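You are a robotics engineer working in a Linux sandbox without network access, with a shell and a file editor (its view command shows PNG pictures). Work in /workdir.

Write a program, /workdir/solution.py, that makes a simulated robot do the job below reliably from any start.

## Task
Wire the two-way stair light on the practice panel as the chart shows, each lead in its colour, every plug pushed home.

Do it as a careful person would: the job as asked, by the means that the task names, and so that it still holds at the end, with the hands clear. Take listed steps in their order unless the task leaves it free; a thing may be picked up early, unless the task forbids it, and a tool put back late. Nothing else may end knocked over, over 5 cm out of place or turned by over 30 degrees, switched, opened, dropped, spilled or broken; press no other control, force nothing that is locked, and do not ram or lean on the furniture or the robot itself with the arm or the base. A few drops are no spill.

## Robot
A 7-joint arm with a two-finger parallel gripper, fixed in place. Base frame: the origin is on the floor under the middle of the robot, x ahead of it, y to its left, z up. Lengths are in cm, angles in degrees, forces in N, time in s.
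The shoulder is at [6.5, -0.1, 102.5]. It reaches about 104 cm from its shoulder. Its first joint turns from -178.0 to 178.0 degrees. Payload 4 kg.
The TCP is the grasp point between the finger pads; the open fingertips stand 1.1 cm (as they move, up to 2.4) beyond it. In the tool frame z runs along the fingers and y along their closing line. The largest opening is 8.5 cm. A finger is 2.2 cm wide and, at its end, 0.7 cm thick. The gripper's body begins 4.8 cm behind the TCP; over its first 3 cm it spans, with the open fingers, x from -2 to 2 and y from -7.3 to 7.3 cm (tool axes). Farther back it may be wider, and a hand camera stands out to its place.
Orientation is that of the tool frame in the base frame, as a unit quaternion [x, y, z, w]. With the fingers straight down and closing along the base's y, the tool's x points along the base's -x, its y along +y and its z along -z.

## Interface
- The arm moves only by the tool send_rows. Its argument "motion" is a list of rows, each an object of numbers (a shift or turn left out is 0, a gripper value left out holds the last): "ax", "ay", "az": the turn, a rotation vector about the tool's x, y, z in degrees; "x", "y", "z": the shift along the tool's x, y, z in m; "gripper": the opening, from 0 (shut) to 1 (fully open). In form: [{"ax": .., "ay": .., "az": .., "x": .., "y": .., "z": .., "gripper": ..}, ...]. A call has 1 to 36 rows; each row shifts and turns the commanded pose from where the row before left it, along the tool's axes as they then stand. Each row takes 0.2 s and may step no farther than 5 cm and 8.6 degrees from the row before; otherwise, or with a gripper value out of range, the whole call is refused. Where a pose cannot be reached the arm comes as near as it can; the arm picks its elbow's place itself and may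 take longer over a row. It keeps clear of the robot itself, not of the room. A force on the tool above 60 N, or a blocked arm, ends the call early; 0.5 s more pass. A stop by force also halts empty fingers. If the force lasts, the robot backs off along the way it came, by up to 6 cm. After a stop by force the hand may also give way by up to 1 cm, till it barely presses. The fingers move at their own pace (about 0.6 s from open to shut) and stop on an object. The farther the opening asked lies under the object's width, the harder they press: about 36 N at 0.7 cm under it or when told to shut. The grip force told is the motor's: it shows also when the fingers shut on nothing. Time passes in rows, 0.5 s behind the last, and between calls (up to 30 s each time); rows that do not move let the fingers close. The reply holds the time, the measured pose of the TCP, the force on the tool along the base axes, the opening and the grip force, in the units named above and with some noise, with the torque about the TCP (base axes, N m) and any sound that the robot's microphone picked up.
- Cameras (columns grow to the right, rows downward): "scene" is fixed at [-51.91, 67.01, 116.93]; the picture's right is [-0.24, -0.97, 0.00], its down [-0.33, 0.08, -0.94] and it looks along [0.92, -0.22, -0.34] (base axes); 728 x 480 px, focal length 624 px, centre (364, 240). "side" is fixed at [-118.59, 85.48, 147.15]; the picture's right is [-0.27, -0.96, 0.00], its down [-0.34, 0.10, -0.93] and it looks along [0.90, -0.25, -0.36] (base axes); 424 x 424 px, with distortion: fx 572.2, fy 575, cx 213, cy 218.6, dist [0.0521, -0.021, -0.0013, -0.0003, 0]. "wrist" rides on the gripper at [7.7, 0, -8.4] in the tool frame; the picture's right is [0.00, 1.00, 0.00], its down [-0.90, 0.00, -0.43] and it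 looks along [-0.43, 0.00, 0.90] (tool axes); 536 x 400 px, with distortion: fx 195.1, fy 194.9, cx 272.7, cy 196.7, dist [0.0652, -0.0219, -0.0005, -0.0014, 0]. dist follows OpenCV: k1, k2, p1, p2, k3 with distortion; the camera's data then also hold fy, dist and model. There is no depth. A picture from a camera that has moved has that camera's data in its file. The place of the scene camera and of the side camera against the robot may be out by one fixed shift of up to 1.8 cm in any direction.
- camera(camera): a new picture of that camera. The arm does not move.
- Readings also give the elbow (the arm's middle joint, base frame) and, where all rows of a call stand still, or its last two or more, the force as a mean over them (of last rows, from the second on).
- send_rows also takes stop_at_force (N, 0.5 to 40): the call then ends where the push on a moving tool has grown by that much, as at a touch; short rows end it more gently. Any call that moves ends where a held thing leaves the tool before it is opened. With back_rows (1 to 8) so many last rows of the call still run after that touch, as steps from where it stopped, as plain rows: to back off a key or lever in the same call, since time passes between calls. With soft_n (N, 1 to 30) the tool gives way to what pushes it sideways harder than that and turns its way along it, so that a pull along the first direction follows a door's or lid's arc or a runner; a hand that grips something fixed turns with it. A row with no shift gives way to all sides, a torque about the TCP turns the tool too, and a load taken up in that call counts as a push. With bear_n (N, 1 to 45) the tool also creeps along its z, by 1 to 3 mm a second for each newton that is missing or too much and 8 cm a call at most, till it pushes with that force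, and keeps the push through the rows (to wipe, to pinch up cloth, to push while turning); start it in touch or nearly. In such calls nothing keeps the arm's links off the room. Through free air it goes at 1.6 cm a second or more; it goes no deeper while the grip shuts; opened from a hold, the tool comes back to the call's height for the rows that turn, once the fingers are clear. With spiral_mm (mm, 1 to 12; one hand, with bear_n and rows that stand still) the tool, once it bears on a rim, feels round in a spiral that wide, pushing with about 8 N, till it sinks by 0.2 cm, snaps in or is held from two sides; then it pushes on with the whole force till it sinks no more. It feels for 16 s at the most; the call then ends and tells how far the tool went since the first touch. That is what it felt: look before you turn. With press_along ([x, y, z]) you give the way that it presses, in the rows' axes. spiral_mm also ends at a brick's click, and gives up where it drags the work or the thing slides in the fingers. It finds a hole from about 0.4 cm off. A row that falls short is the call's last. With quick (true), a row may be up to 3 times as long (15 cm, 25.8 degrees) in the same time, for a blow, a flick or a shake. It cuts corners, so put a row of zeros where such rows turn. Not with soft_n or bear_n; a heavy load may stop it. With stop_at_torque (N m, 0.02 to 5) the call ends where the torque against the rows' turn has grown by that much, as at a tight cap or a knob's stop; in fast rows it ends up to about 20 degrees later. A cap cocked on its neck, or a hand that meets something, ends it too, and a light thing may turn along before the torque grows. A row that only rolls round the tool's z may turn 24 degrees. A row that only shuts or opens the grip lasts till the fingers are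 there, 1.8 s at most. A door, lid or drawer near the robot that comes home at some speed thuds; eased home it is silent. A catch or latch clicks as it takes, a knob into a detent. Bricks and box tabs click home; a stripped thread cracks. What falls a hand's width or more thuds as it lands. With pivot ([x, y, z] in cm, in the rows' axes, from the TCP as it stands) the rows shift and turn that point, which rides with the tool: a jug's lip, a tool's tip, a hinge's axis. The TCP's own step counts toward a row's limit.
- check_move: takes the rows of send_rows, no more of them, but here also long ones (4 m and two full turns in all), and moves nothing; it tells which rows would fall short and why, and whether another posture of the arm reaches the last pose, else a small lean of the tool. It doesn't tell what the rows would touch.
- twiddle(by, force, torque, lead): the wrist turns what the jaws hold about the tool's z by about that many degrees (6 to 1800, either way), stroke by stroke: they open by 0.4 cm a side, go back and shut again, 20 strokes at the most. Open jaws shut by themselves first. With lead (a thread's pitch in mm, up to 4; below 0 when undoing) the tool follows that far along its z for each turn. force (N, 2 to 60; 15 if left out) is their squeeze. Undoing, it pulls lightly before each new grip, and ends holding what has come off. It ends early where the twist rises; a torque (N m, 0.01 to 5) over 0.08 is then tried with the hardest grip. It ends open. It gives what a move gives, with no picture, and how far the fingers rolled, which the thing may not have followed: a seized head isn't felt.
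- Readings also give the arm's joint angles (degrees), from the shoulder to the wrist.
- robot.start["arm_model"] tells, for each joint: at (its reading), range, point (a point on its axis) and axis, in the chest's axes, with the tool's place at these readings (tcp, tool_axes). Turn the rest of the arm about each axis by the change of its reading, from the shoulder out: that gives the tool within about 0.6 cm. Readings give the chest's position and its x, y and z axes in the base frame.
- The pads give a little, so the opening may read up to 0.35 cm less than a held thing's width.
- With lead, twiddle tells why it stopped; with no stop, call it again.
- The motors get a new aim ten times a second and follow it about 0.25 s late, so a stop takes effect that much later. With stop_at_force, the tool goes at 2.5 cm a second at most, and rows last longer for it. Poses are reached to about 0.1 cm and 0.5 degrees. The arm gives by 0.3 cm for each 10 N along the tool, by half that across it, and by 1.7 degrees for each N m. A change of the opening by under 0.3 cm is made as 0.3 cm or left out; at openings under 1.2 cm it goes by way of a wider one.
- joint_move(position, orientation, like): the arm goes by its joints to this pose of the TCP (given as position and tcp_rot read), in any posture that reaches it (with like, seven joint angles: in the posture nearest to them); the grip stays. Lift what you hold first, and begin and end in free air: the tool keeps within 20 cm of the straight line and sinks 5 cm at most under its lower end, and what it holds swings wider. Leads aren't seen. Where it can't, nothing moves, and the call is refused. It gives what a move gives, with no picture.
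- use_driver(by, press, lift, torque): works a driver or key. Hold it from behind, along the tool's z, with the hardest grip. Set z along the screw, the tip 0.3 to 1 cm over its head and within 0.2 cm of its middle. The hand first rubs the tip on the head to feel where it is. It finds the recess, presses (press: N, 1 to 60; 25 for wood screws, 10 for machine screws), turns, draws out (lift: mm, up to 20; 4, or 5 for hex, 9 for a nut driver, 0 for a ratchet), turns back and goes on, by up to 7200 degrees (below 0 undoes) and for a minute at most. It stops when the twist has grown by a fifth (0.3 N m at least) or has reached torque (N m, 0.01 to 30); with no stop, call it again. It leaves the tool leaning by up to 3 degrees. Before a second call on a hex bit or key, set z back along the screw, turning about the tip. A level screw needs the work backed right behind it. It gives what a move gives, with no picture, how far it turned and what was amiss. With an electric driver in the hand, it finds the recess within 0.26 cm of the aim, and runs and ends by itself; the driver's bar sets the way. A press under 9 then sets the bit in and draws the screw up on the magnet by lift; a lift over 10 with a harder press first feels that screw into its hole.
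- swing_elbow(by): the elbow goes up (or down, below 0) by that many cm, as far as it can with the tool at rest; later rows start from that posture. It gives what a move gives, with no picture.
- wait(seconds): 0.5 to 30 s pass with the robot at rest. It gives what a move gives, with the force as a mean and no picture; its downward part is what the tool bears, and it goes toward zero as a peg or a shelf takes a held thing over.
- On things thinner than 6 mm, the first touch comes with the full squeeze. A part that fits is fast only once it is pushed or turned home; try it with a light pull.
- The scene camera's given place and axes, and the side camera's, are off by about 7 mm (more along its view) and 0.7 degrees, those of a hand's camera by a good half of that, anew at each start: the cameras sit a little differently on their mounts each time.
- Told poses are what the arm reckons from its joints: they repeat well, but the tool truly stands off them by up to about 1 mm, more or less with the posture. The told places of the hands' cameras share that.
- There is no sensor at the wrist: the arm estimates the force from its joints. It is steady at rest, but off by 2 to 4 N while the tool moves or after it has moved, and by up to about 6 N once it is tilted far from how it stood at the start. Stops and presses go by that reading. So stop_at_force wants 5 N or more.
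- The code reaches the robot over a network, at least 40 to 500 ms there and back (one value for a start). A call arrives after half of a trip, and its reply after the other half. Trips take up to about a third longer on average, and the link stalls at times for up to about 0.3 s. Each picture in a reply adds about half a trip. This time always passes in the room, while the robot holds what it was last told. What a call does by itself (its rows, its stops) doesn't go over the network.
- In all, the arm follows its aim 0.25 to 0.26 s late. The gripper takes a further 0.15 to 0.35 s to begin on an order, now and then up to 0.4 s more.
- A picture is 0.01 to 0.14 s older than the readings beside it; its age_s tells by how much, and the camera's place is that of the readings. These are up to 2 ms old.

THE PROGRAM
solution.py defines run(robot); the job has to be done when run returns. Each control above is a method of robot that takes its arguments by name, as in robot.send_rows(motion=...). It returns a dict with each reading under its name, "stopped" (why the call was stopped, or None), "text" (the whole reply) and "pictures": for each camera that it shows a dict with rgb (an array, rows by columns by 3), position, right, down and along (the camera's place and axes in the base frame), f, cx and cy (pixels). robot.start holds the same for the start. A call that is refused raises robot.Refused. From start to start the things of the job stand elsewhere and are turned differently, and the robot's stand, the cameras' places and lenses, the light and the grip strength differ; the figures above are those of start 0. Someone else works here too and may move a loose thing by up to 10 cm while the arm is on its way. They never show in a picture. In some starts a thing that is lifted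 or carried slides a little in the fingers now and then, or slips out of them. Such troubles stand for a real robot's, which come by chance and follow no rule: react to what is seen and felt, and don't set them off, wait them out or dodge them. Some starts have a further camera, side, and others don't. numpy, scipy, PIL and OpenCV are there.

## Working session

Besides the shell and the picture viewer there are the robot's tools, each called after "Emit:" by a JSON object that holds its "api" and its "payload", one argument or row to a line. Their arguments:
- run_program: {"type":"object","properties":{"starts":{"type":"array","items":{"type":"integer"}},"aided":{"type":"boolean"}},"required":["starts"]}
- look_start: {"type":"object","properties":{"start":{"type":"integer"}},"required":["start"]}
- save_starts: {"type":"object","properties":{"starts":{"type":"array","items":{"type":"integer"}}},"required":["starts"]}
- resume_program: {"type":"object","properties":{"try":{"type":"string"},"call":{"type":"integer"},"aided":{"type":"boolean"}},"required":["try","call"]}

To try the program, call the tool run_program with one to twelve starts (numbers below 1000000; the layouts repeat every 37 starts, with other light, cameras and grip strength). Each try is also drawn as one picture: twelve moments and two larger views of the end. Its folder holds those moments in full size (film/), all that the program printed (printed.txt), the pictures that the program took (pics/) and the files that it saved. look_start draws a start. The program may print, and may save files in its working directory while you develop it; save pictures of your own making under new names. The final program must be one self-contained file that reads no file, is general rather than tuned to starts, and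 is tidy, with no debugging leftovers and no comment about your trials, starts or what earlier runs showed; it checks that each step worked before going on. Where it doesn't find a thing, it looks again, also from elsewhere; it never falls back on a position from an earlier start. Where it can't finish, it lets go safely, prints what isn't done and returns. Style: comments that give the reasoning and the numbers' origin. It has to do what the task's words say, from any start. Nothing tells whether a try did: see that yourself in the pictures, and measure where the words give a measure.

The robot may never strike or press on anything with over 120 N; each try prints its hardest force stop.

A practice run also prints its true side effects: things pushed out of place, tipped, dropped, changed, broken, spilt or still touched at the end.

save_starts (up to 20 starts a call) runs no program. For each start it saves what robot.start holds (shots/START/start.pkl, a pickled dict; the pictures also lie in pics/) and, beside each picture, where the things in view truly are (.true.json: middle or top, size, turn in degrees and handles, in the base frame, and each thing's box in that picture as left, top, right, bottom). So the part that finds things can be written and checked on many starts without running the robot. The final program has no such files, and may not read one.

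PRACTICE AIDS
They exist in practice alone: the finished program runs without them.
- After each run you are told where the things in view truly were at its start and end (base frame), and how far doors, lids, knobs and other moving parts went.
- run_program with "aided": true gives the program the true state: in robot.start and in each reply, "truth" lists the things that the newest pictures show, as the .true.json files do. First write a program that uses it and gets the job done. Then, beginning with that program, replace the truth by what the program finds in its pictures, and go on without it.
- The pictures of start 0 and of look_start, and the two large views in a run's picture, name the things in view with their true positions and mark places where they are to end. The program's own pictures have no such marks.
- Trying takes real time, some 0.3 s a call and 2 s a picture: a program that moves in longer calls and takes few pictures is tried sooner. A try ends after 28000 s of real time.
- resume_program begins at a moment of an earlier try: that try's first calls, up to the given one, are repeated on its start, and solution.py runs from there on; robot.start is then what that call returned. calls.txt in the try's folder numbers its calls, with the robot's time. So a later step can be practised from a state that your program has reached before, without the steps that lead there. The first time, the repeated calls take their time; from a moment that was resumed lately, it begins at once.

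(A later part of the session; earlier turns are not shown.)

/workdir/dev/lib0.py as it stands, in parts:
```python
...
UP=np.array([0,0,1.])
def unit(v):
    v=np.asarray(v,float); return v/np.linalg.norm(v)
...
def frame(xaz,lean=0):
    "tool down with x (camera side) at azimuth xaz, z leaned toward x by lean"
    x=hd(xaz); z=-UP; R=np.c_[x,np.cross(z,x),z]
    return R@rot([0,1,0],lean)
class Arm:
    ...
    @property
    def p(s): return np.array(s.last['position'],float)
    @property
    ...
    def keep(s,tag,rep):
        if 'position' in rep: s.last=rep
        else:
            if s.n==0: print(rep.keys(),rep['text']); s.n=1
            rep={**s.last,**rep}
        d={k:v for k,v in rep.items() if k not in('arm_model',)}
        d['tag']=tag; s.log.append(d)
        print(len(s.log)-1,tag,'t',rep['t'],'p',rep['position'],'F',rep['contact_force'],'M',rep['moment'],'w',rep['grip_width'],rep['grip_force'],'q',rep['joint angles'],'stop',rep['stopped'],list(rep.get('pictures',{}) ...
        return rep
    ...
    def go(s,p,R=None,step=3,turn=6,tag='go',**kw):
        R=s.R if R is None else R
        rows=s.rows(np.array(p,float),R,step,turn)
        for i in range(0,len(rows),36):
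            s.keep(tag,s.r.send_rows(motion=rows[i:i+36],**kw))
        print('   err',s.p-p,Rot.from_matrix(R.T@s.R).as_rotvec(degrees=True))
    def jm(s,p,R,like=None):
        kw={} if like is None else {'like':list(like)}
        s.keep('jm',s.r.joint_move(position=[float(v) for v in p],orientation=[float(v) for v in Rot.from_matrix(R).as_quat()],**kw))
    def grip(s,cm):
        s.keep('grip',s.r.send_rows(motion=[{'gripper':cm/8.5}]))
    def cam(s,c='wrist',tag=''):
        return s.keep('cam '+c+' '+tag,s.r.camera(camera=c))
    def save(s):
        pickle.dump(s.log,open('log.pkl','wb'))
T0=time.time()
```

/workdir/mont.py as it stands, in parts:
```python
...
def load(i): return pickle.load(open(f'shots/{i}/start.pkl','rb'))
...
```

View /workdir/v/a.png

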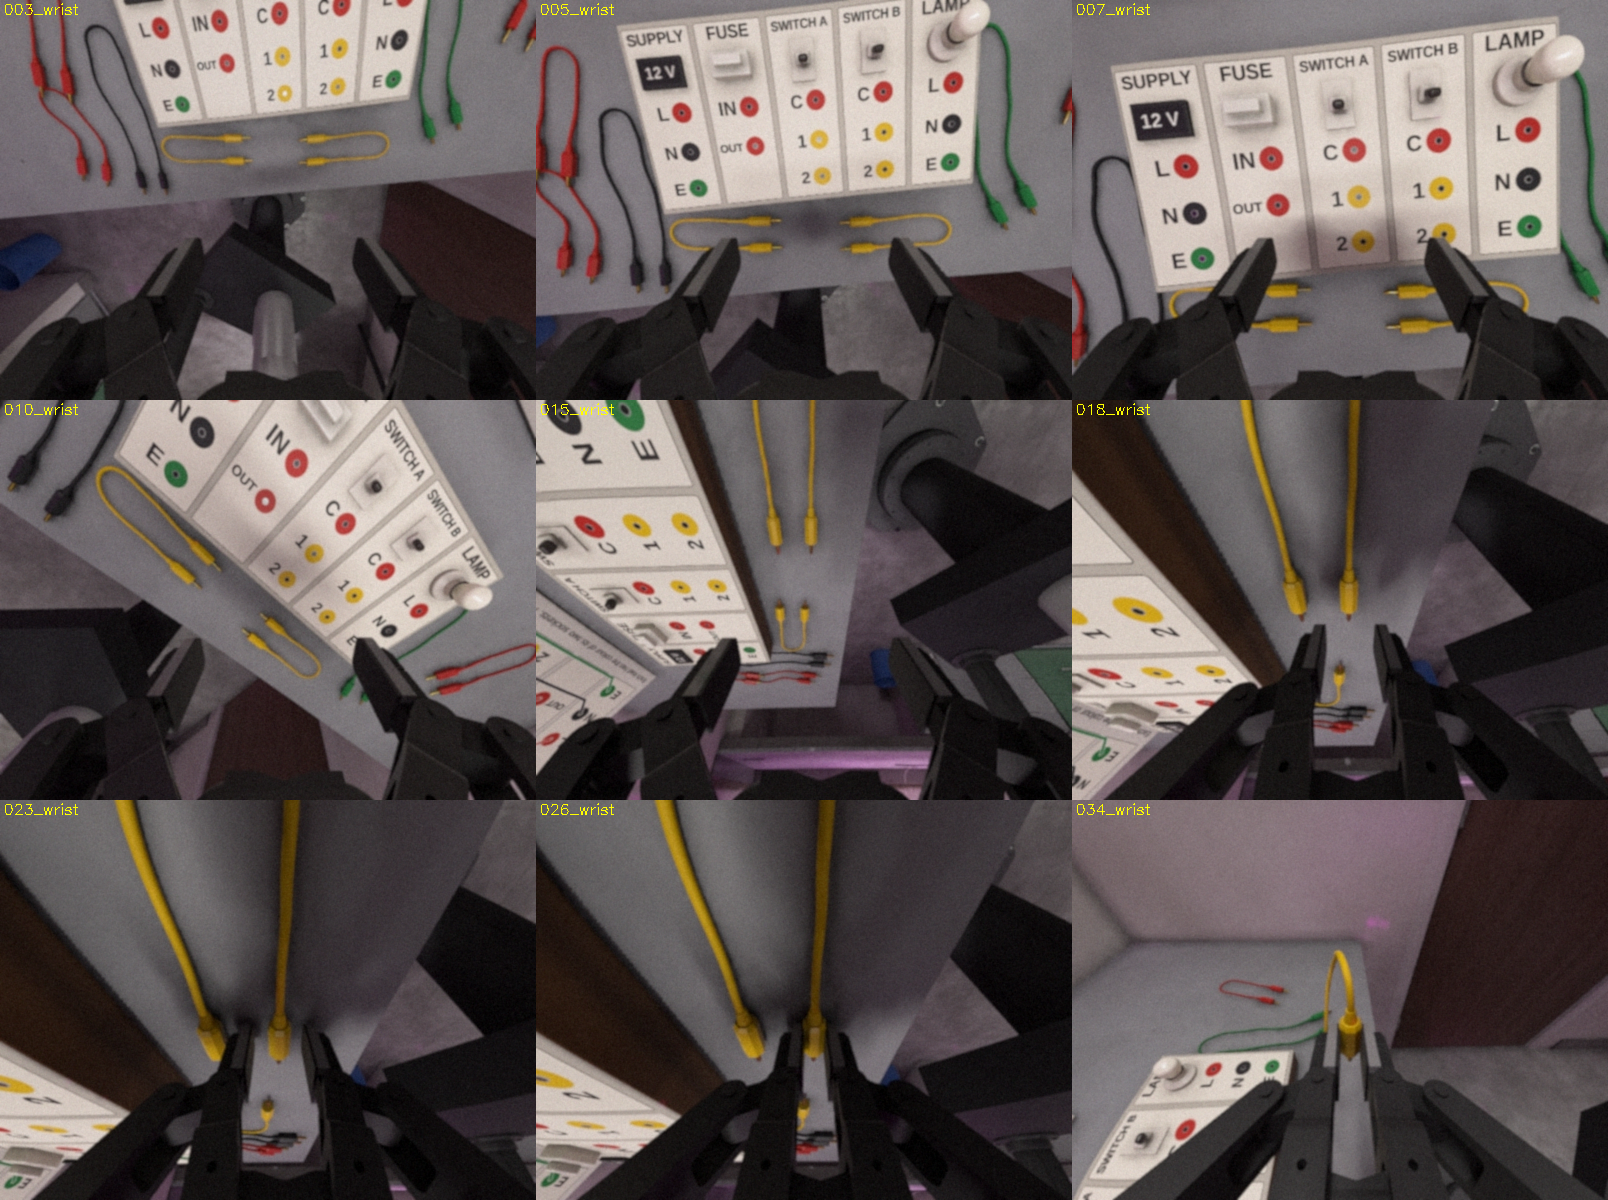

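View /workdir/v/b.png

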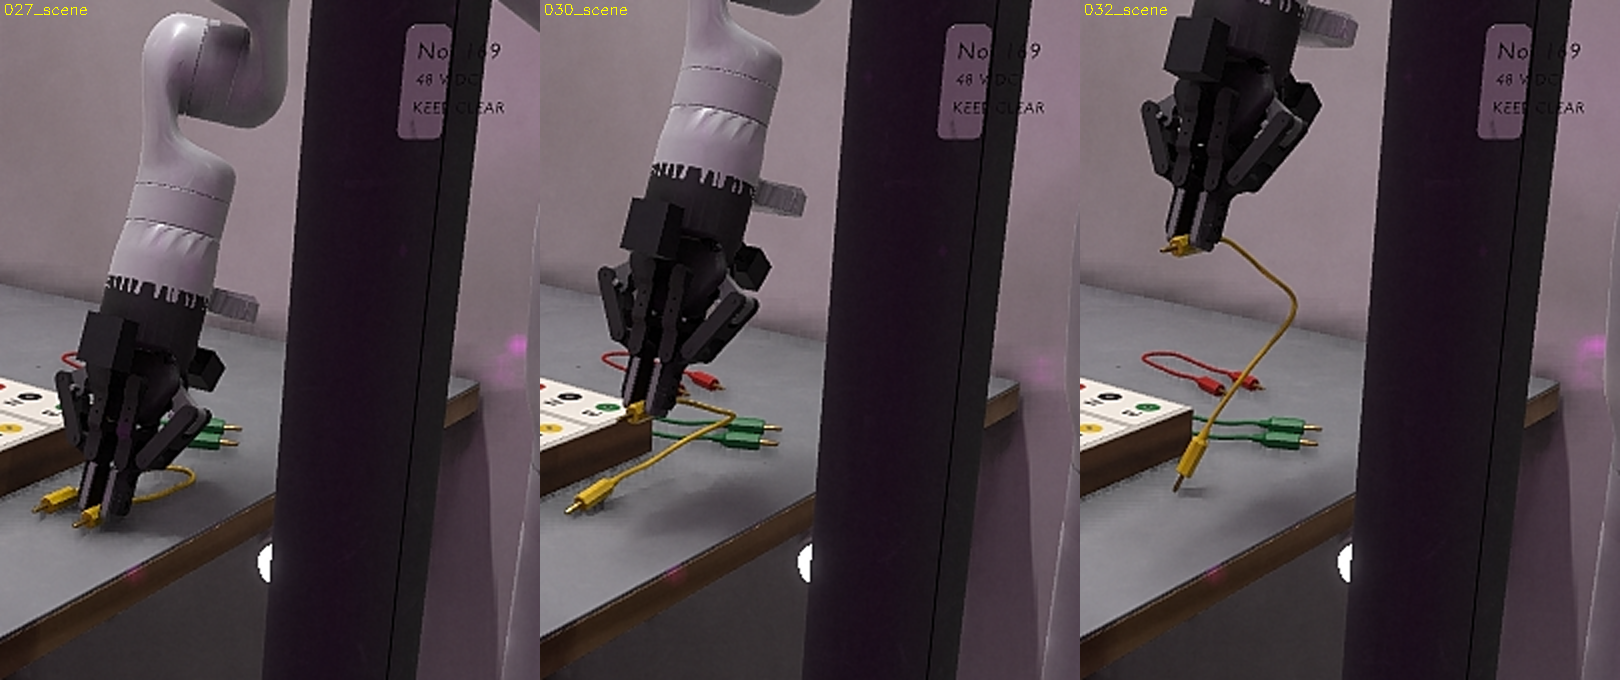

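```bash
cd /workdir; cat > dev/ba0.py <<'E'
import pickle,cv2,numpy as np
from scipy.optimize import least_squares
from scipy.spatial.transform import Rotation as Rot
np.set_printoptions(precision=3,suppress=True,linewidth=150)
L=pickle.load(open('runs/004_start14/log.pkl','rb'))
def K(p): return np.array([[p['f'],0,p['cx']],[0,p.get('fy',p['f']),p['cy']],[0,0,1]])
def Rc(p): return np.c_[p['right'],p['down'],p['along']]
def proj(p,X,d=np.zeros(6)):
    R=Rc(p); c=np.array(p['position'])+R@d[:3]; R=R@Rot.from_rotvec(d[3:6]).as_matrix()
    return cv2.projectPoints(((X-c)@R).reshape(-1,1,3),np.zeros(3),np.zeros(3),K(p),np.array(p.get('dist',np.zeros(5)),float))[0].reshape(-1,2)
def back(p,uv,z):
    n=cv2.undistortPoints(np.array(uv,float).reshape(-1,1,2),K(p),np.array(p['dist'])).reshape(-1,2)
    r=np.c_[n,np.ones(len(n))]@Rc(p).T; c=np.array(p['position']); return c+r*((z-c[2])/r[:,2])[:,None]
p=L[6]['pictures']['wrist']
uv=[(114,166),(199,158),(282,150),(366,140),(456,130),(122,213),(205,205),(286,196),(369,188),(456,179),(130,258),(291,241),(371,234),(457,226)]
X0=back(p,uv,77.5)
def refine(p,X,d):
    im=cv2.GaussianBlur(p['rgb'].astype(np.float32),(0,0),.5); m=im.min(2); out=[]
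    for x in X:
        a=np.linspace(0,2*np.pi,48,endpoint=False); rr=np.linspace(.45,1.25,33)
        c=x.copy()
        for it in range(4):
            P=c+np.stack([np.outer(np.cos(a),rr),np.outer(np.sin(a),rr),np.zeros((48,33))],-1)
            q=proj(p,P.reshape(-1,3),d).astype(np.float32).reshape(48,33,2)
            v=cv2.remap(m,q[...,0],q[...,1],cv2.INTER_LINEAR)
            g=np.gradient(v,axis=1); k=g.argmax(1); w=np.clip(g-.5*g.max(1,keepdims=True),0,None)*(abs(np.arange(33)-k[:,None])<6); r=(w*rr).sum(1)/(w.sum(1)+1e-9)
            s=least_squares(lambda t:r-t[0]-t[1]*np.cos(a)-t[2]*np.sin(a),[.8,0,0],loss='cauchy',f_scale=.03)
            c[:2]+=s.x[1:]
        u=proj(p,c[None],d)[0]
        ok=np.median(abs(s.fun))<.03 and 8<u[0]<528 and 8<u[1]<392 and .6<s.x[0]<1.1
        out.append((u,ok,s.x[0]))
    return out
pics=[L[i]['pictures']['wrist'] for i in (2,4,6,8,10,12)]
d=np.zeros(6); X=X0
for it in range(4):
    obs=[refine(p,X,d) for p in pics]
    def res(t):
        XX=np.c_[t[7:].reshape(-1,2),np.full(14,t[6])]
        return np.concatenate([((proj(p,XX,t[:6])-np.array([o[0] for o in ob]))*np.array([o[1] for o in ob])[:,None]).ravel() for p,ob in zip(pics,obs)]+[t[:3]*.3,t[3:6]*10])
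    s=least_squares(res,np.r_[d,X[0,2],X[:,:2].ravel()],loss='soft_l1',f_scale=.5)
    d=s.x[:6]; X=np.c_[s.x[7:].reshape(-1,2),np.full(14,s.x[6])]
    print([sum(o[1] for o in ob) for ob in obs],d[:3],np.degrees(d[3:]),s.x[6],np.sqrt(np.mean(s.fun**2)))
ex=(X[4]-X[0]); ex/=np.linalg.norm(ex); ey=np.cross([0,0,1],ex)
print(np.c_[(X-X[7])@ex,(X-X[7])@ey]); print(X[7],np.degrees(np.arctan2(ex[1],ex[0]))); print([np.round(o[2],2) for o in obs[2]])
print([np.sqrt(np.mean(r**2)).round(2) for r in s.fun[:-6].reshape(len(pics),-1)])
pickle.dump((d,X),open('dev/ba0.pkl','wb'))
# rectified
p=pics[2]; u,v=np.meshgrid(np.arange(-19,19,.04),np.arange(12,-8,-.04))
q=proj(p,(X[7]+u[...,None]*ex+v[...,None]*ey).reshape(-1,3),d).astype(np.float32).reshape(*u.shape,2)
im=cv2.remap(p['rgb'],q[...,0],q[...,1],cv2.INTER_CUBIC)[...,::-1].copy()
for k in range(-18,19,2): cv2.putText(im,str(k),(int((k+19)/.04)-5,495),0,.4,(0,255,255),1); cv2.line(im,(int((k+19)/.04),470),(int((k+19)/.04),480),(0,255,255))
for k in range(-6,12,2): cv2.putText(im,'-- '+str(k),(0,int((12-k)/.04)+4),0,.4,(0,255,255),1)
cv2.imwrite('v/a.png',im)
E
python3 dev/ba0.py; python3 - <<'E'
import cv2
im=cv2.imread('/workdir/v/scene18.png'); cv2.imwrite('/workdir/v/b.png',cv2.resize(im,None,fx=.72,fy=.72,interpolation=cv2.INTER_AREA))
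E
```

```text
[np.int64(11), np.int64(14), np.int64(10), np.int64(12), np.int64(10), np.int64(0)] [-0.194 -0.099  0.72 ] [ 0.142 -0.309  0.347] 78.03689626035818 0.08916082991678793
[np.int64(12), np.int64(14), np.int64(14), np.int64(12), np.int64(12), np.int64(9)] [-0.206 -0.094  0.797] [ 0.21  -0.252  0.306] 77.97308940670348 0.12299429428146683
[np.int64(12), np.int64(14), np.int64(14), np.int64(12), np.int64(11), np.int64(8)] [-0.208 -0.096  0.79 ] [ 0.203 -0.248  0.302] 77.97728843276404 0.11840639975478172
[np.int64(12), np.int64(14), np.int64(14), np.int64(12), np.int64(11), np.int64(8)] [-0.205 -0.095  0.795] [ 0.207 -0.253  0.303] 77.97525077353016 0.11810855295071658
[[-14.776   4.192]
 [ -7.4     4.191]
 [ -0.004   4.192]
 [  7.376   4.187]
 [ 14.75    4.192]
 [-14.783  -0.003]
 [ -7.4    -0.004]
 [  0.      0.   ]
 [  7.379   0.   ]
 [ 14.753  -0.   ]
 [-14.788  -4.197]
 [ -0.007  -4.186]
 [  7.378  -4.192]
 [ 14.751  -4.192]]
[48.079 33.195 77.975] -45.26424057136301
[np.float64(1.02), np.float64(1.03), np.float64(1.03), np.float64(1.03), np.float64(1.02), np.float64(1.01), np.float64(1.02), np.float64(1.02), np.float64(1.02), np.float64(1.02), np.float64(1.01), np.float64(1.02), np.float64(1.03), np.float64(1.0)]
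[np.float64(0.1), np.float64(0.16), np.float64(0.1), np.float64(0.09), np.float64(0.13), np.float64(0.11)]
```

View /workdir/v/a.png

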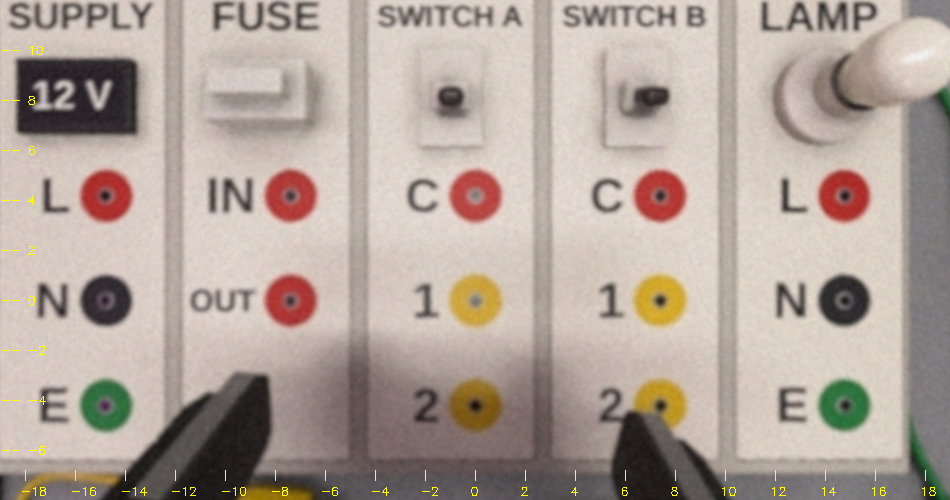

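View /workdir/v/b.png

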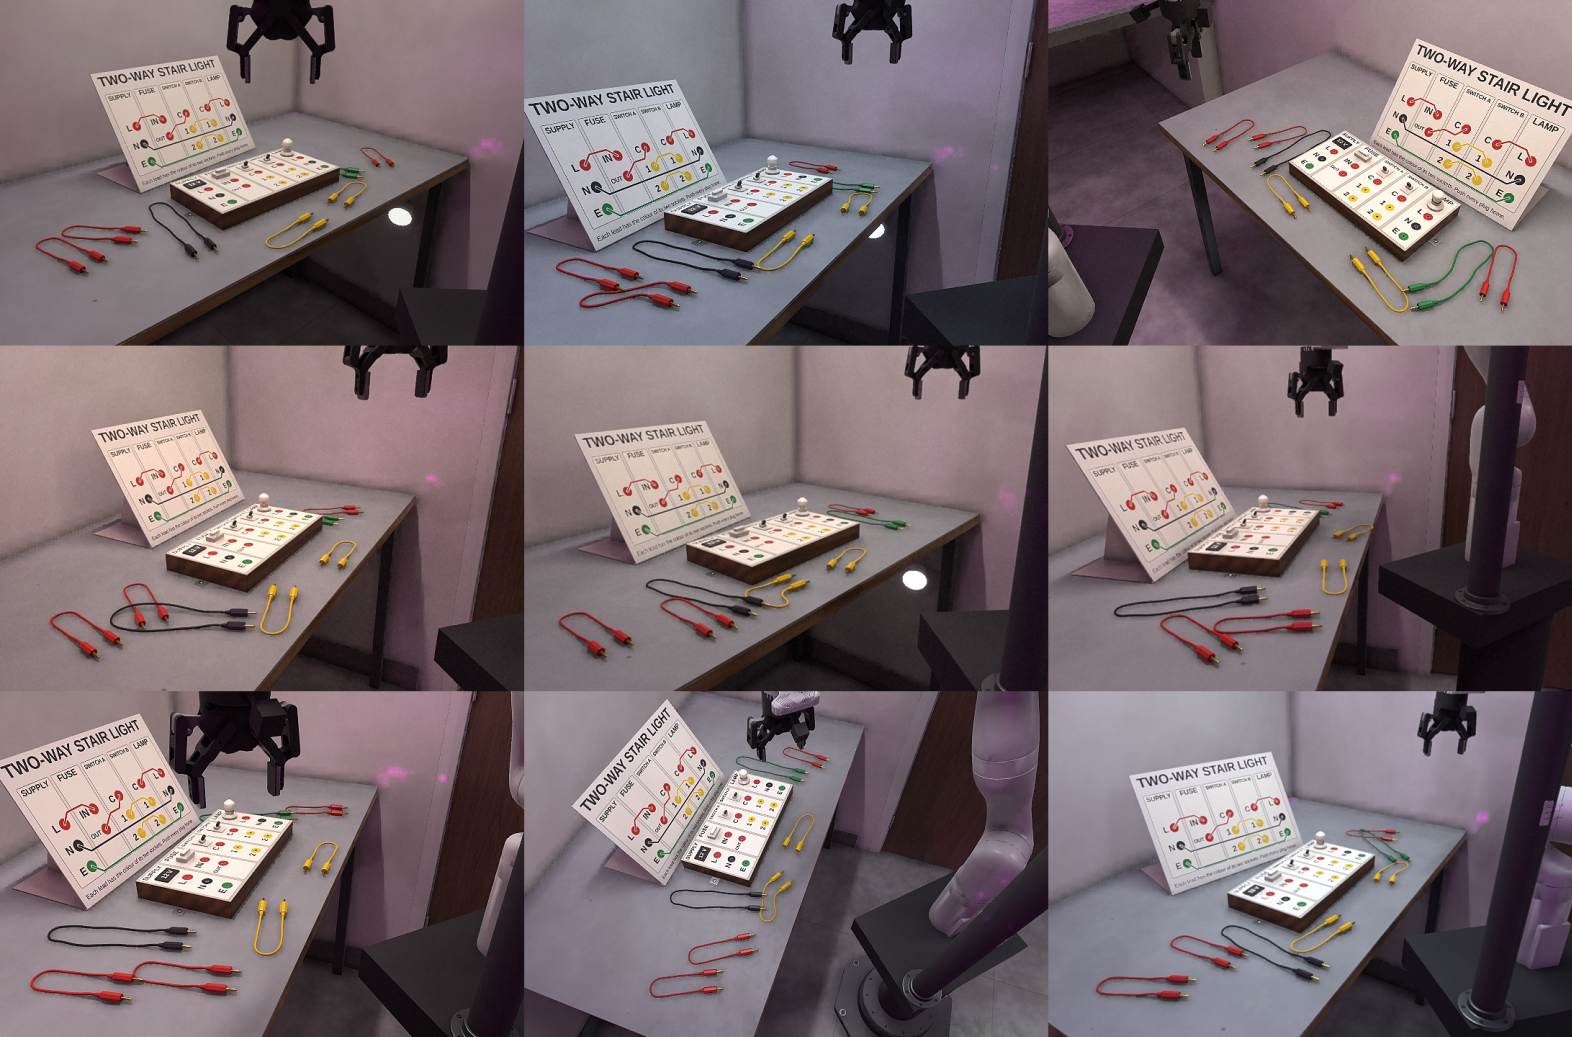

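```bash
cd /workdir; cat > dev/m1.py <<'E'
exec(open('dev/ba0.py').read().split("p=L[6]")[0])
d,X=pickle.load(open('dev/ba0.pkl','rb'))
def hd(az): return np.array([np.cos(np.radians(az)),np.sin(np.radians(az)),0])
out=[]
for li,c,az in [(12,(40.4,19.1,74.65),133),(6,(31.8,29.9,74.65),-50),(15,(40.4,19.1,74.65),133),(19,(40.4,19.1,74.65),133)]:
    p=L[li]['pictures']['wrist']; ex=hd(az); ey=np.cross([0,0,1],ex); s=.0125
    u,v=np.meshgrid(np.arange(-6,4,s),np.arange(1.5,-1.5,-s))
    q=proj(p,(c+u[...,None]*ex+v[...,None]*ey).reshape(-1,3),d).astype(np.float32).reshape(*u.shape,2)
    im=cv2.remap(p['rgb'],q[...,0],q[...,1],cv2.INTER_CUBIC)[...,::-1].copy()
    for k in range(-5,4): cv2.putText(im,str(k),(int((k+6)/s)-5,235),0,.4,(0,255,255),1); cv2.line(im,(int((k+6)/s),200),(int((k+6)/s),220),(0,255,255))
    out.append(im)
cv2.imwrite('v/a.png',np.vstack([np.hstack(out[:2]),np.hstack(out[2:])]))
E
python3 dev/m1.py
cd dev; cat > e2.py <<'E'
def run(robot):
    A=Arm(robot)
    try: body(robot,A)
    finally: A.save()
def body(robot,A):
    A.keep('start',robot.start)
    sc=robot.start['pictures']['scene']; c=np.array(sc['position']); al=np.array(sc['along'])
    P=np.array([14,42,92.]); v=unit(P+[0,0,8]-c); 
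    z=unit(-UP-v*(-UP@v))
    A.grip(1.3)
    for k,y in enumerate([v,-v]):
        R=np.c_[np.cross(y,z),y,z]
        A.jm(P,R); A.go(P,R); A.cam('scene')
    x=v; R=np.c_[x,np.cross(z,x),z]
    A.jm(P,R); A.go(P,R); A.cam('scene')
    A.grip(3.0); A.cam('scene')
    x=-v; R=np.c_[x,np.cross(z,x),z]
    A.jm(P,R); A.go(P,R); A.cam('scene')
    A.grip(8.5); A.cam('scene')
E
cat lib0.py e2.py > ../solution.py
```

```text
(no output)
```

View /workdir/v/a.png

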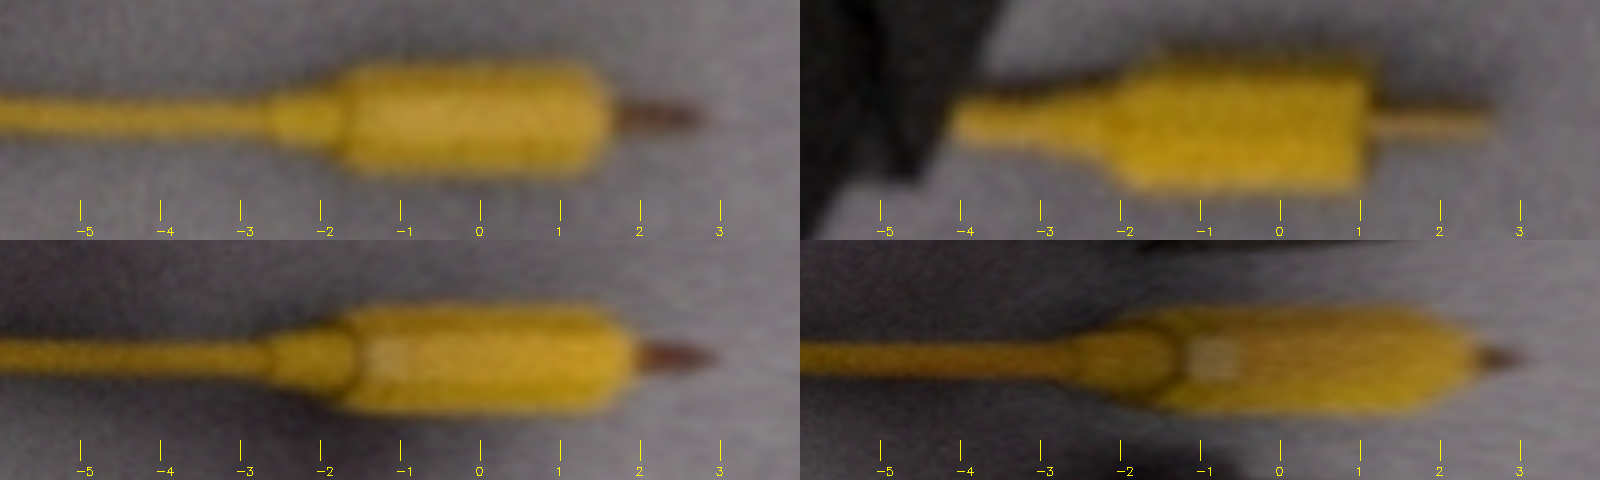

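Emit:
{"api": "run_program", "payload": {
  "starts": [14]
}}

```text
start 14: the program ran to its end; ended at 32 s after 17 calls; force stops 0; side effects: none; picture: runs/005_start14/film.png
truly, at the start (base frame, cm): red patch lead middle [32.1, 61.5, 74.3]; red patch plug middle [23.4, 59.7, 74.6], turned -65.0 degrees; red patch plug middle [25.1, 56.1, 74.6], turned -65.0 degrees; red patch lead middle [19.8, 54.0, 74.3]; red patch plug middle [13.1, 50.4, 74.6], turned -67.0 degrees; red patch plug middle [14.6, 46.7, 74.6], turned -67.0 degrees; red patch lead middle [80.2, 13.6, 74.3]; red patch plug middle [71.6, 11.7, 74.6], turned -64.0 degrees; red patch plug middle [73.3, 8.1, 74.6], turned -64.0 degrees; yellow patch lead middle [28.1, 37.4, 74.3]; yellow patch plug middle [31.8, 29.9, 74.6], turned 40.0 degrees; yellow patch plug middle [34.8, 32.5, 74.6], turned 40.0 degrees; yellow patch lead middle [47.4, 14.6, 74.3]; yellow patch plug middle [43.3, 21.8, 74.6], turned -137.0 degrees; yellow patch plug middle [40.4, 19.1, 74.6], turned -137.0 degrees; black patch lead middle [27.8, 48.7, 74.3]
truly, at the end (base frame, cm): red patch lead middle [32.1, 61.5, 74.3]; red patch plug middle [23.4, 59.7, 74.6], turned -65.0 degrees; red patch plug middle [25.1, 56.1, 74.6], turned -65.0 degrees; red patch lead middle [19.8, 54.0, 74.3]; red patch plug middle [13.1, 50.4, 74.6], turned -67.0 degrees; red patch plug middle [14.6, 46.7, 74.6], turned -67.0 degrees; red patch lead middle [80.2, 13.6, 74.3]; red patch plug middle [71.6, 11.7, 74.6], turned -64.0 degrees; red patch plug middle [73.3, 8.1, 74.6], turned -64.0 degrees; yellow patch lead middle [28.1, 37.4, 74.3]; yellow patch plug middle [31.8, 29.9, 74.6], turned 40.0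 degrees; yellow patch plug middle [34.8, 32.5, 74.6], turned 40.0 degrees; yellow patch lead middle [47.4, 14.6, 74.3]; yellow patch plug middle [43.3, 21.8, 74.6], turned -137.0 degrees; yellow patch plug middle [40.4, 19.1, 74.6], turned -137.0 degrees; black patch lead middle [27.8, 48.7, 74.3]
keys(['stopped', 'text', 'taken', 'pictures']) taken
4 cam scene  t 6.2 p [14.03, 42.06, 92.02] F [1.2, -1.4, 0.8] M [0.23, 0.37, -0.07] w 1.36 0.0 q [91.5, 28.8, 29.2, 97.6, -25.3, 65.9, 47.6] stop None ['scene'] real 4.4
5 jm t 15.4 p [13.99, 41.98, 92.0] F [2.3, -0.1, -0.4] M [0.05, 0.5, -0.08] w 1.36 0.0 q [109.8, 37.9, 61.6, 98.3, -41.8, 76.6, -116.1] stop None [] real 9.3
6 go t 16.1 p [14.01, 41.99, 92.01] F [2.3, -0.2, -0.4] M [0.06, 0.5, -0.08] w 1.36 0.1 q [109.8, 37.9, 61.6, 98.3, -41.8, 76.6, -116.1] stop None [] real 9.9
   err [ 0.01 -0.01  0.01] [-0.1  -0.12  0.03]
7 cam scene  t 16.1 p [14.01, 41.99, 92.01] F [2.3, -0.2, -0.4] M [0.06, 0.5, -0.08] w 1.36 0.1 q [109.8, 37.9, 61.6, 98.3, -41.8, 76.6, -116.1] stop None ['scene'] real 10.4
8 jm t 20.1 p [14.0, 41.98, 92.0] F [0.5, -0.1, -0.3] M [0.03, 0.16, -0.17] w 1.36 0.0 q [72.3, 27.3, 0.8, 96.7, -11.9, 62.3, -55.5] stop None [] real 12.6
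9 go t 20.9 p [14.01, 41.97, 91.98] F [0.5, 0.0, -0.3] M [0.02, 0.16, -0.17] w 1.36 0.0 q [72.3, 27.3, 0.9, 96.7, -12.0, 62.3, -55.5] stop None [] real 13.0
   err [ 0.01 -0.03 -0.02] [-0.   -0.11  0.18]
10 cam scene  t 20.9 p [14.01, 41.97, 91.98] F [0.5, 0.0, -0.3] M [0.02, 0.16, -0.17] w 1.36 0.0 q [72.3, 27.3, 0.9, 96.7, -12.0, 62.3, -55.5] stop None ['scene'] real 13.6
11 grip t 22.1 p [14.01, 41.97, 91.98] F [0.5, -0.1, -0.2] M [0.03, 0.15, -0.17] w 3.04 0.1 q [72.3, 27.3, 0.9, 96.7, -12.0, 62.3, -55.5] stop None [] real 14.3
12 cam scene  t 22.1 p [14.01, 41.97, 91.98] F [0.5, -0.1, -0.2] M [0.03, 0.15, -0.17] w 3.04 0.1 q [72.3, 27.3, 0.9, 96.7, -12.0, 62.3, -55.5] stop None ['scene'] real 14.9
13 jm t 30.1 p [14.01, 41.97, 91.99] F [1.0, -0.7, -0.8] M [0.06, 0.24, -0.14] w 3.04 0.0 q [34.0, 44.0, -65.3, 95.5, 30.2, 67.5, 85.1] stop None [] real 18.9
14 go t 30.9 p [14.0, 41.98, 91.99] F [0.9, -0.6, -0.8] M [0.05, 0.23, -0.14] w 3.04 0.1 q [34.0, 44.0, -65.3, 95.5, 30.2, 67.5, 85.1] stop None [] real 19.4
   err [ 0.   -0.02 -0.01] [-0.08 -0.02 -0.06]
15 cam scene  t 30.9 p [14.0, 41.98, 91.99] F [0.9, -0.6, -0.8] M [0.05, 0.23, -0.14] w 3.04 0.1 q [34.0, 44.0, -65.3, 95.5, 30.2, 67.5, 85.1] stop None ['scene'] real 20.0
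16 grip t 32.4 p [14.0, 41.98, 91.98] F [0.9, -0.6, -0.7] M [0.05, 0.23, -0.14] w 8.53 0.0 q [34.0, 44.0, -65.3, 95.5, 30.2, 67.5, 85.1] stop None [] real 20.7
17 cam scene  t 32.4 p [14.0, 41.98, 91.98] F [0.9, -0.6, -0.7] M [0.05, 0.23, -0.14] w 8.53 0.0 q [34.0, 44.0, -65.3, 95.5, 30.2, 67.5, 85.1] stop None ['scene'] real 21.3
```

```bash
cd /workdir; cat > dev/m2.py <<'E'
exec(open('dev/ba0.py').read().split("p=L[6]")[0])
L=pickle.load(open('runs/005_start14/log.pkl','rb'))
out=[]
for li,ax in [(4,0),(7,0),(10,1),(15,1)]:
    e=L[li]; p=e['pictures']['scene']; R=Rot.from_quat(e['tcp_rot']).as_matrix(); c=np.array(e['position']); s=.055
    u,v=np.meshgrid(np.arange(-11,11,s),np.arange(-37,4,s))
    q=proj(p,(c+u[...,None]*R[:,ax]+v[...,None]*R[:,2]).reshape(-1,3)).astype(np.float32).reshape(*u.shape,2)
    im=cv2.remap(p['rgb'],q[...,0],q[...,1],cv2.INTER_CUBIC)[...,::-1]
    im=(255*(im/255.)**.55).astype(np.uint8).copy()
    for k in range(-10,11,2): cv2.putText(im,str(k),(int((k+11)/s)-5,12),0,.4,(0,255,255),1); im[::4,int((k+11)/s)]=(0,255,255)
    for k in range(-36,4,2): cv2.putText(im,str(k),(0,int((k+37)/s)),0,.4,(0,255,255),1); im[int((k+37)/s),::4]=(0,255,255)
    out.append(im)
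cv2.imwrite('v/a.png',np.hstack(out))
E
python3 dev/m2.py
```

```text
(no output)
```

View /workdir/v/a.png

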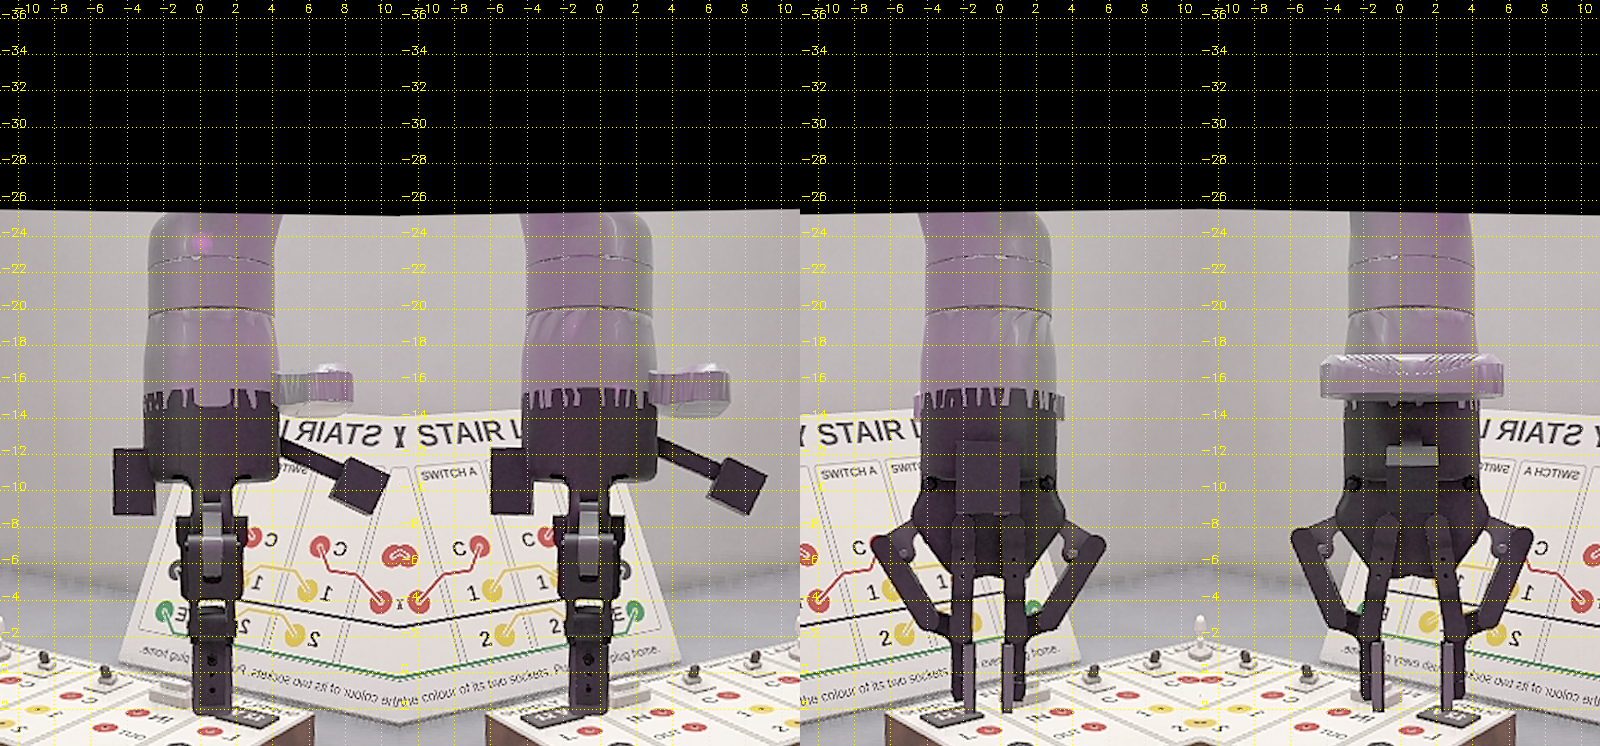

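```bash
cd /workdir/dev; python3 - <<'E'
s=open('lib0.py').read()
s=s.replace("        print(len(s.log)-1,tag,","        P(len(s.log)-1,tag,").replace("print('   err'","P('   err'").replace("if s.n==0: print(rep.keys(),rep['text']); s.n=1","pass")
s=s.replace("rep['stopped'],list(rep.get('pictures',{}) or {}), 'real %.1f'%(time.time()-T0))","str(rep['stopped'])[:60])")
s+='''
OUT=open('out.txt','w')
def P(*a): print(*a,file=OUT,flush=True)
def sweep(A,pts,tool_pt,step=2.5,turn=6,**kw):
    "pts: (position of tool_pt, xaz, lean), first is the present one"
    rows=[]; p0,R0=A.p,A.R
    for a,b in zip(pts,pts[1:]):
        n=int(max(1,np.ceil(np.linalg.norm(b[0]-a[0])/step),np.ceil(np.hypot(b[1]-a[1],b[2]-a[2])/turn)))
        for i in range(1,n+1):
            f=i/n; R=frame(a[1]+f*(b[1]-a[1]),a[2]+f*(b[2]-a[2])); p=a[0]+f*(b[0]-a[0])-R@tool_pt
            rows+=A.rows(p,R,4.5,8,p0,R0); p0,R0=p,R
    for i in range(0,len(rows),36):
        A.keep('sweep',A.r.send_rows(motion=rows[i:i+36],**kw))
    P('   err',A.p-p0,Rot.from_matrix(R0.T@A.R).as_rotvec(degrees=True))
def plugs(A,col='yellow'):
    return [(t['centre'],t['yaw'],t['tilt']) for t in A.log[-1]['truth'] if t['name']==col+' patch plug']
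'''
open('lib0.py','w').write(s)
E
cat > e3.py <<'E'
def run(robot):
    A=Arm(robot)
    try: body(robot,A)
    finally: A.save()
O=np.array([48.079,33.195,78.0]); PA=-45.264
def sock(c,r): return O+hd(PA)*7.4*(c-2)+hd(PA+90)*4.2*(1-r)
def body(robot,A):
    A.keep('start',robot.start)
    c=np.array([40.4,19.1,74.65]); pin=133; lean=-30
    G=np.array([1.1,0,2.4])+frame(0,lean).T@UP*0.55   # on the axis above the finger's low corner
    g=c-hd(pin)*1.15
    xaz=pin-180
    R=frame(xaz,lean)
    A.jm(g-R@G+UP*12,R,like=[20,30,0,100,0,60,-40]); A.grip(2.8)
    A.go(g-R@G+UP*1,R); A.cam(); A.go(g-R@G,R,step=.5); A.grip(0); A.cam(); P(plugs(A))
    s=sock(3,1); az=PA+90+35
    sweep(A,[(g,xaz,lean),(g+UP*6,xaz,lean),(s+UP*8+hd(PA-90)*8,az,60),(s+UP*5,az,60)],G)
    A.cam('scene'); A.cam(); P(plugs(A),'socket',s)
    R=frame(az,60)
    t=min(plugs(A),key=lambda t:np.linalg.norm(t[0]-s-UP*4))
    P('grip err',np.array(t[0])-(A.p+A.R@G-UP*1.15))
    top=s+UP*3.95-R@G
    A.go(top+UP*.4,R,step=.5); A.go(top+UP*.4,R); A.cam()
    for k in range(22):
        A.keep('down',robot.send_rows(motion=A.rows(-UP*.12,R,p0=np.zeros(3),R0=R)+[{},{}])); P('      depth',(top-A.p),A.last['text'].split('chest axes')[1][60:])
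        if A.last['contact_force'][2]>35 or A.last['contact_force'][2]<-35: break
    A.cam(); P(plugs(A)); A.cam('scene')
    A.grip(2.8); A.go(A.p-R[:,2]*6); A.cam(); A.cam('scene'); P(plugs(A))
    A.go(A.p-R[:,2]*4+UP*8); A.cam(); A.cam('scene'); P(plugs(A))
    A.go(s+hd(PA-90)*10+UP*16,frame(az,20)); A.cam(); A.cam('scene'); P(plugs(A))
E
cat lib0.py e3.py > ../solution.py
```

```text
(no output)
```

Emit:
{"api": "run_program", "payload": {
  "starts": [14],
  "aided": true
}}

```text
start 14: the program ran to its end; ended at 57 s after 47 calls; force stops 0; side effects: none; picture: runs/006_start14/film.png
truly, at the start (base frame, cm): red patch lead middle [32.1, 61.5, 74.3]; red patch plug middle [23.4, 59.7, 74.6], turned -65.0 degrees; red patch plug middle [25.1, 56.1, 74.6], turned -65.0 degrees; red patch lead middle [19.8, 54.0, 74.3]; red patch plug middle [13.1, 50.4, 74.6], turned -67.0 degrees; red patch plug middle [14.6, 46.7, 74.6], turned -67.0 degrees; red patch lead middle [80.2, 13.6, 74.3]; red patch plug middle [71.6, 11.7, 74.6], turned -64.0 degrees; red patch plug middle [73.3, 8.1, 74.6], turned -64.0 degrees; yellow patch lead middle [28.1, 37.4, 74.3]; yellow patch plug middle [31.8, 29.9, 74.6], turned 40.0 degrees; yellow patch plug middle [34.8, 32.5, 74.6], turned 40.0 degrees; yellow patch lead middle [47.4, 14.6, 74.3]; yellow patch plug middle [43.3, 21.8, 74.6], turned -137.0 degrees; yellow patch plug middle [40.4, 19.1, 74.6], turned -137.0 degrees; black patch lead middle [27.8, 48.7, 74.3]
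truly, at the end (base frame, cm): red patch lead middle [32.1, 61.5, 74.3]; red patch plug middle [23.4, 59.7, 74.6], turned -65.0 degrees; red patch plug middle [25.1, 56.1, 74.6], turned -65.0 degrees; red patch lead middle [19.8, 54.0, 74.3]; red patch plug middle [13.1, 50.4, 74.6], turned -67.0 degrees; red patch plug middle [14.6, 46.7, 74.6], turned -67.0 degrees; red patch lead middle [80.2, 13.6, 74.3]; red patch plug middle [71.6, 11.7, 74.6], turned -64.0 degrees; red patch plug middle [73.3, 8.1, 74.6], turned -64.0 degrees; yellow patch lead middle [28.1, 37.4, 74.3]; yellow patch plug middle [31.8, 29.9, 74.6], turned 40.0 degrees; yellow patch plug middle [34.8, 32.5, 74.6], turned 40.0 degrees; yellow patch lead middle [48.3, 28.8, 85.2]; yellow patch plug middle [44.3, 25.3, 76.6], turned -10.0 degrees; yellow patch plug middle [53.3, 28.0, 79.2], turned -10.0 degrees; black patch lead middle [27.8, 48.7, 74.3]
```

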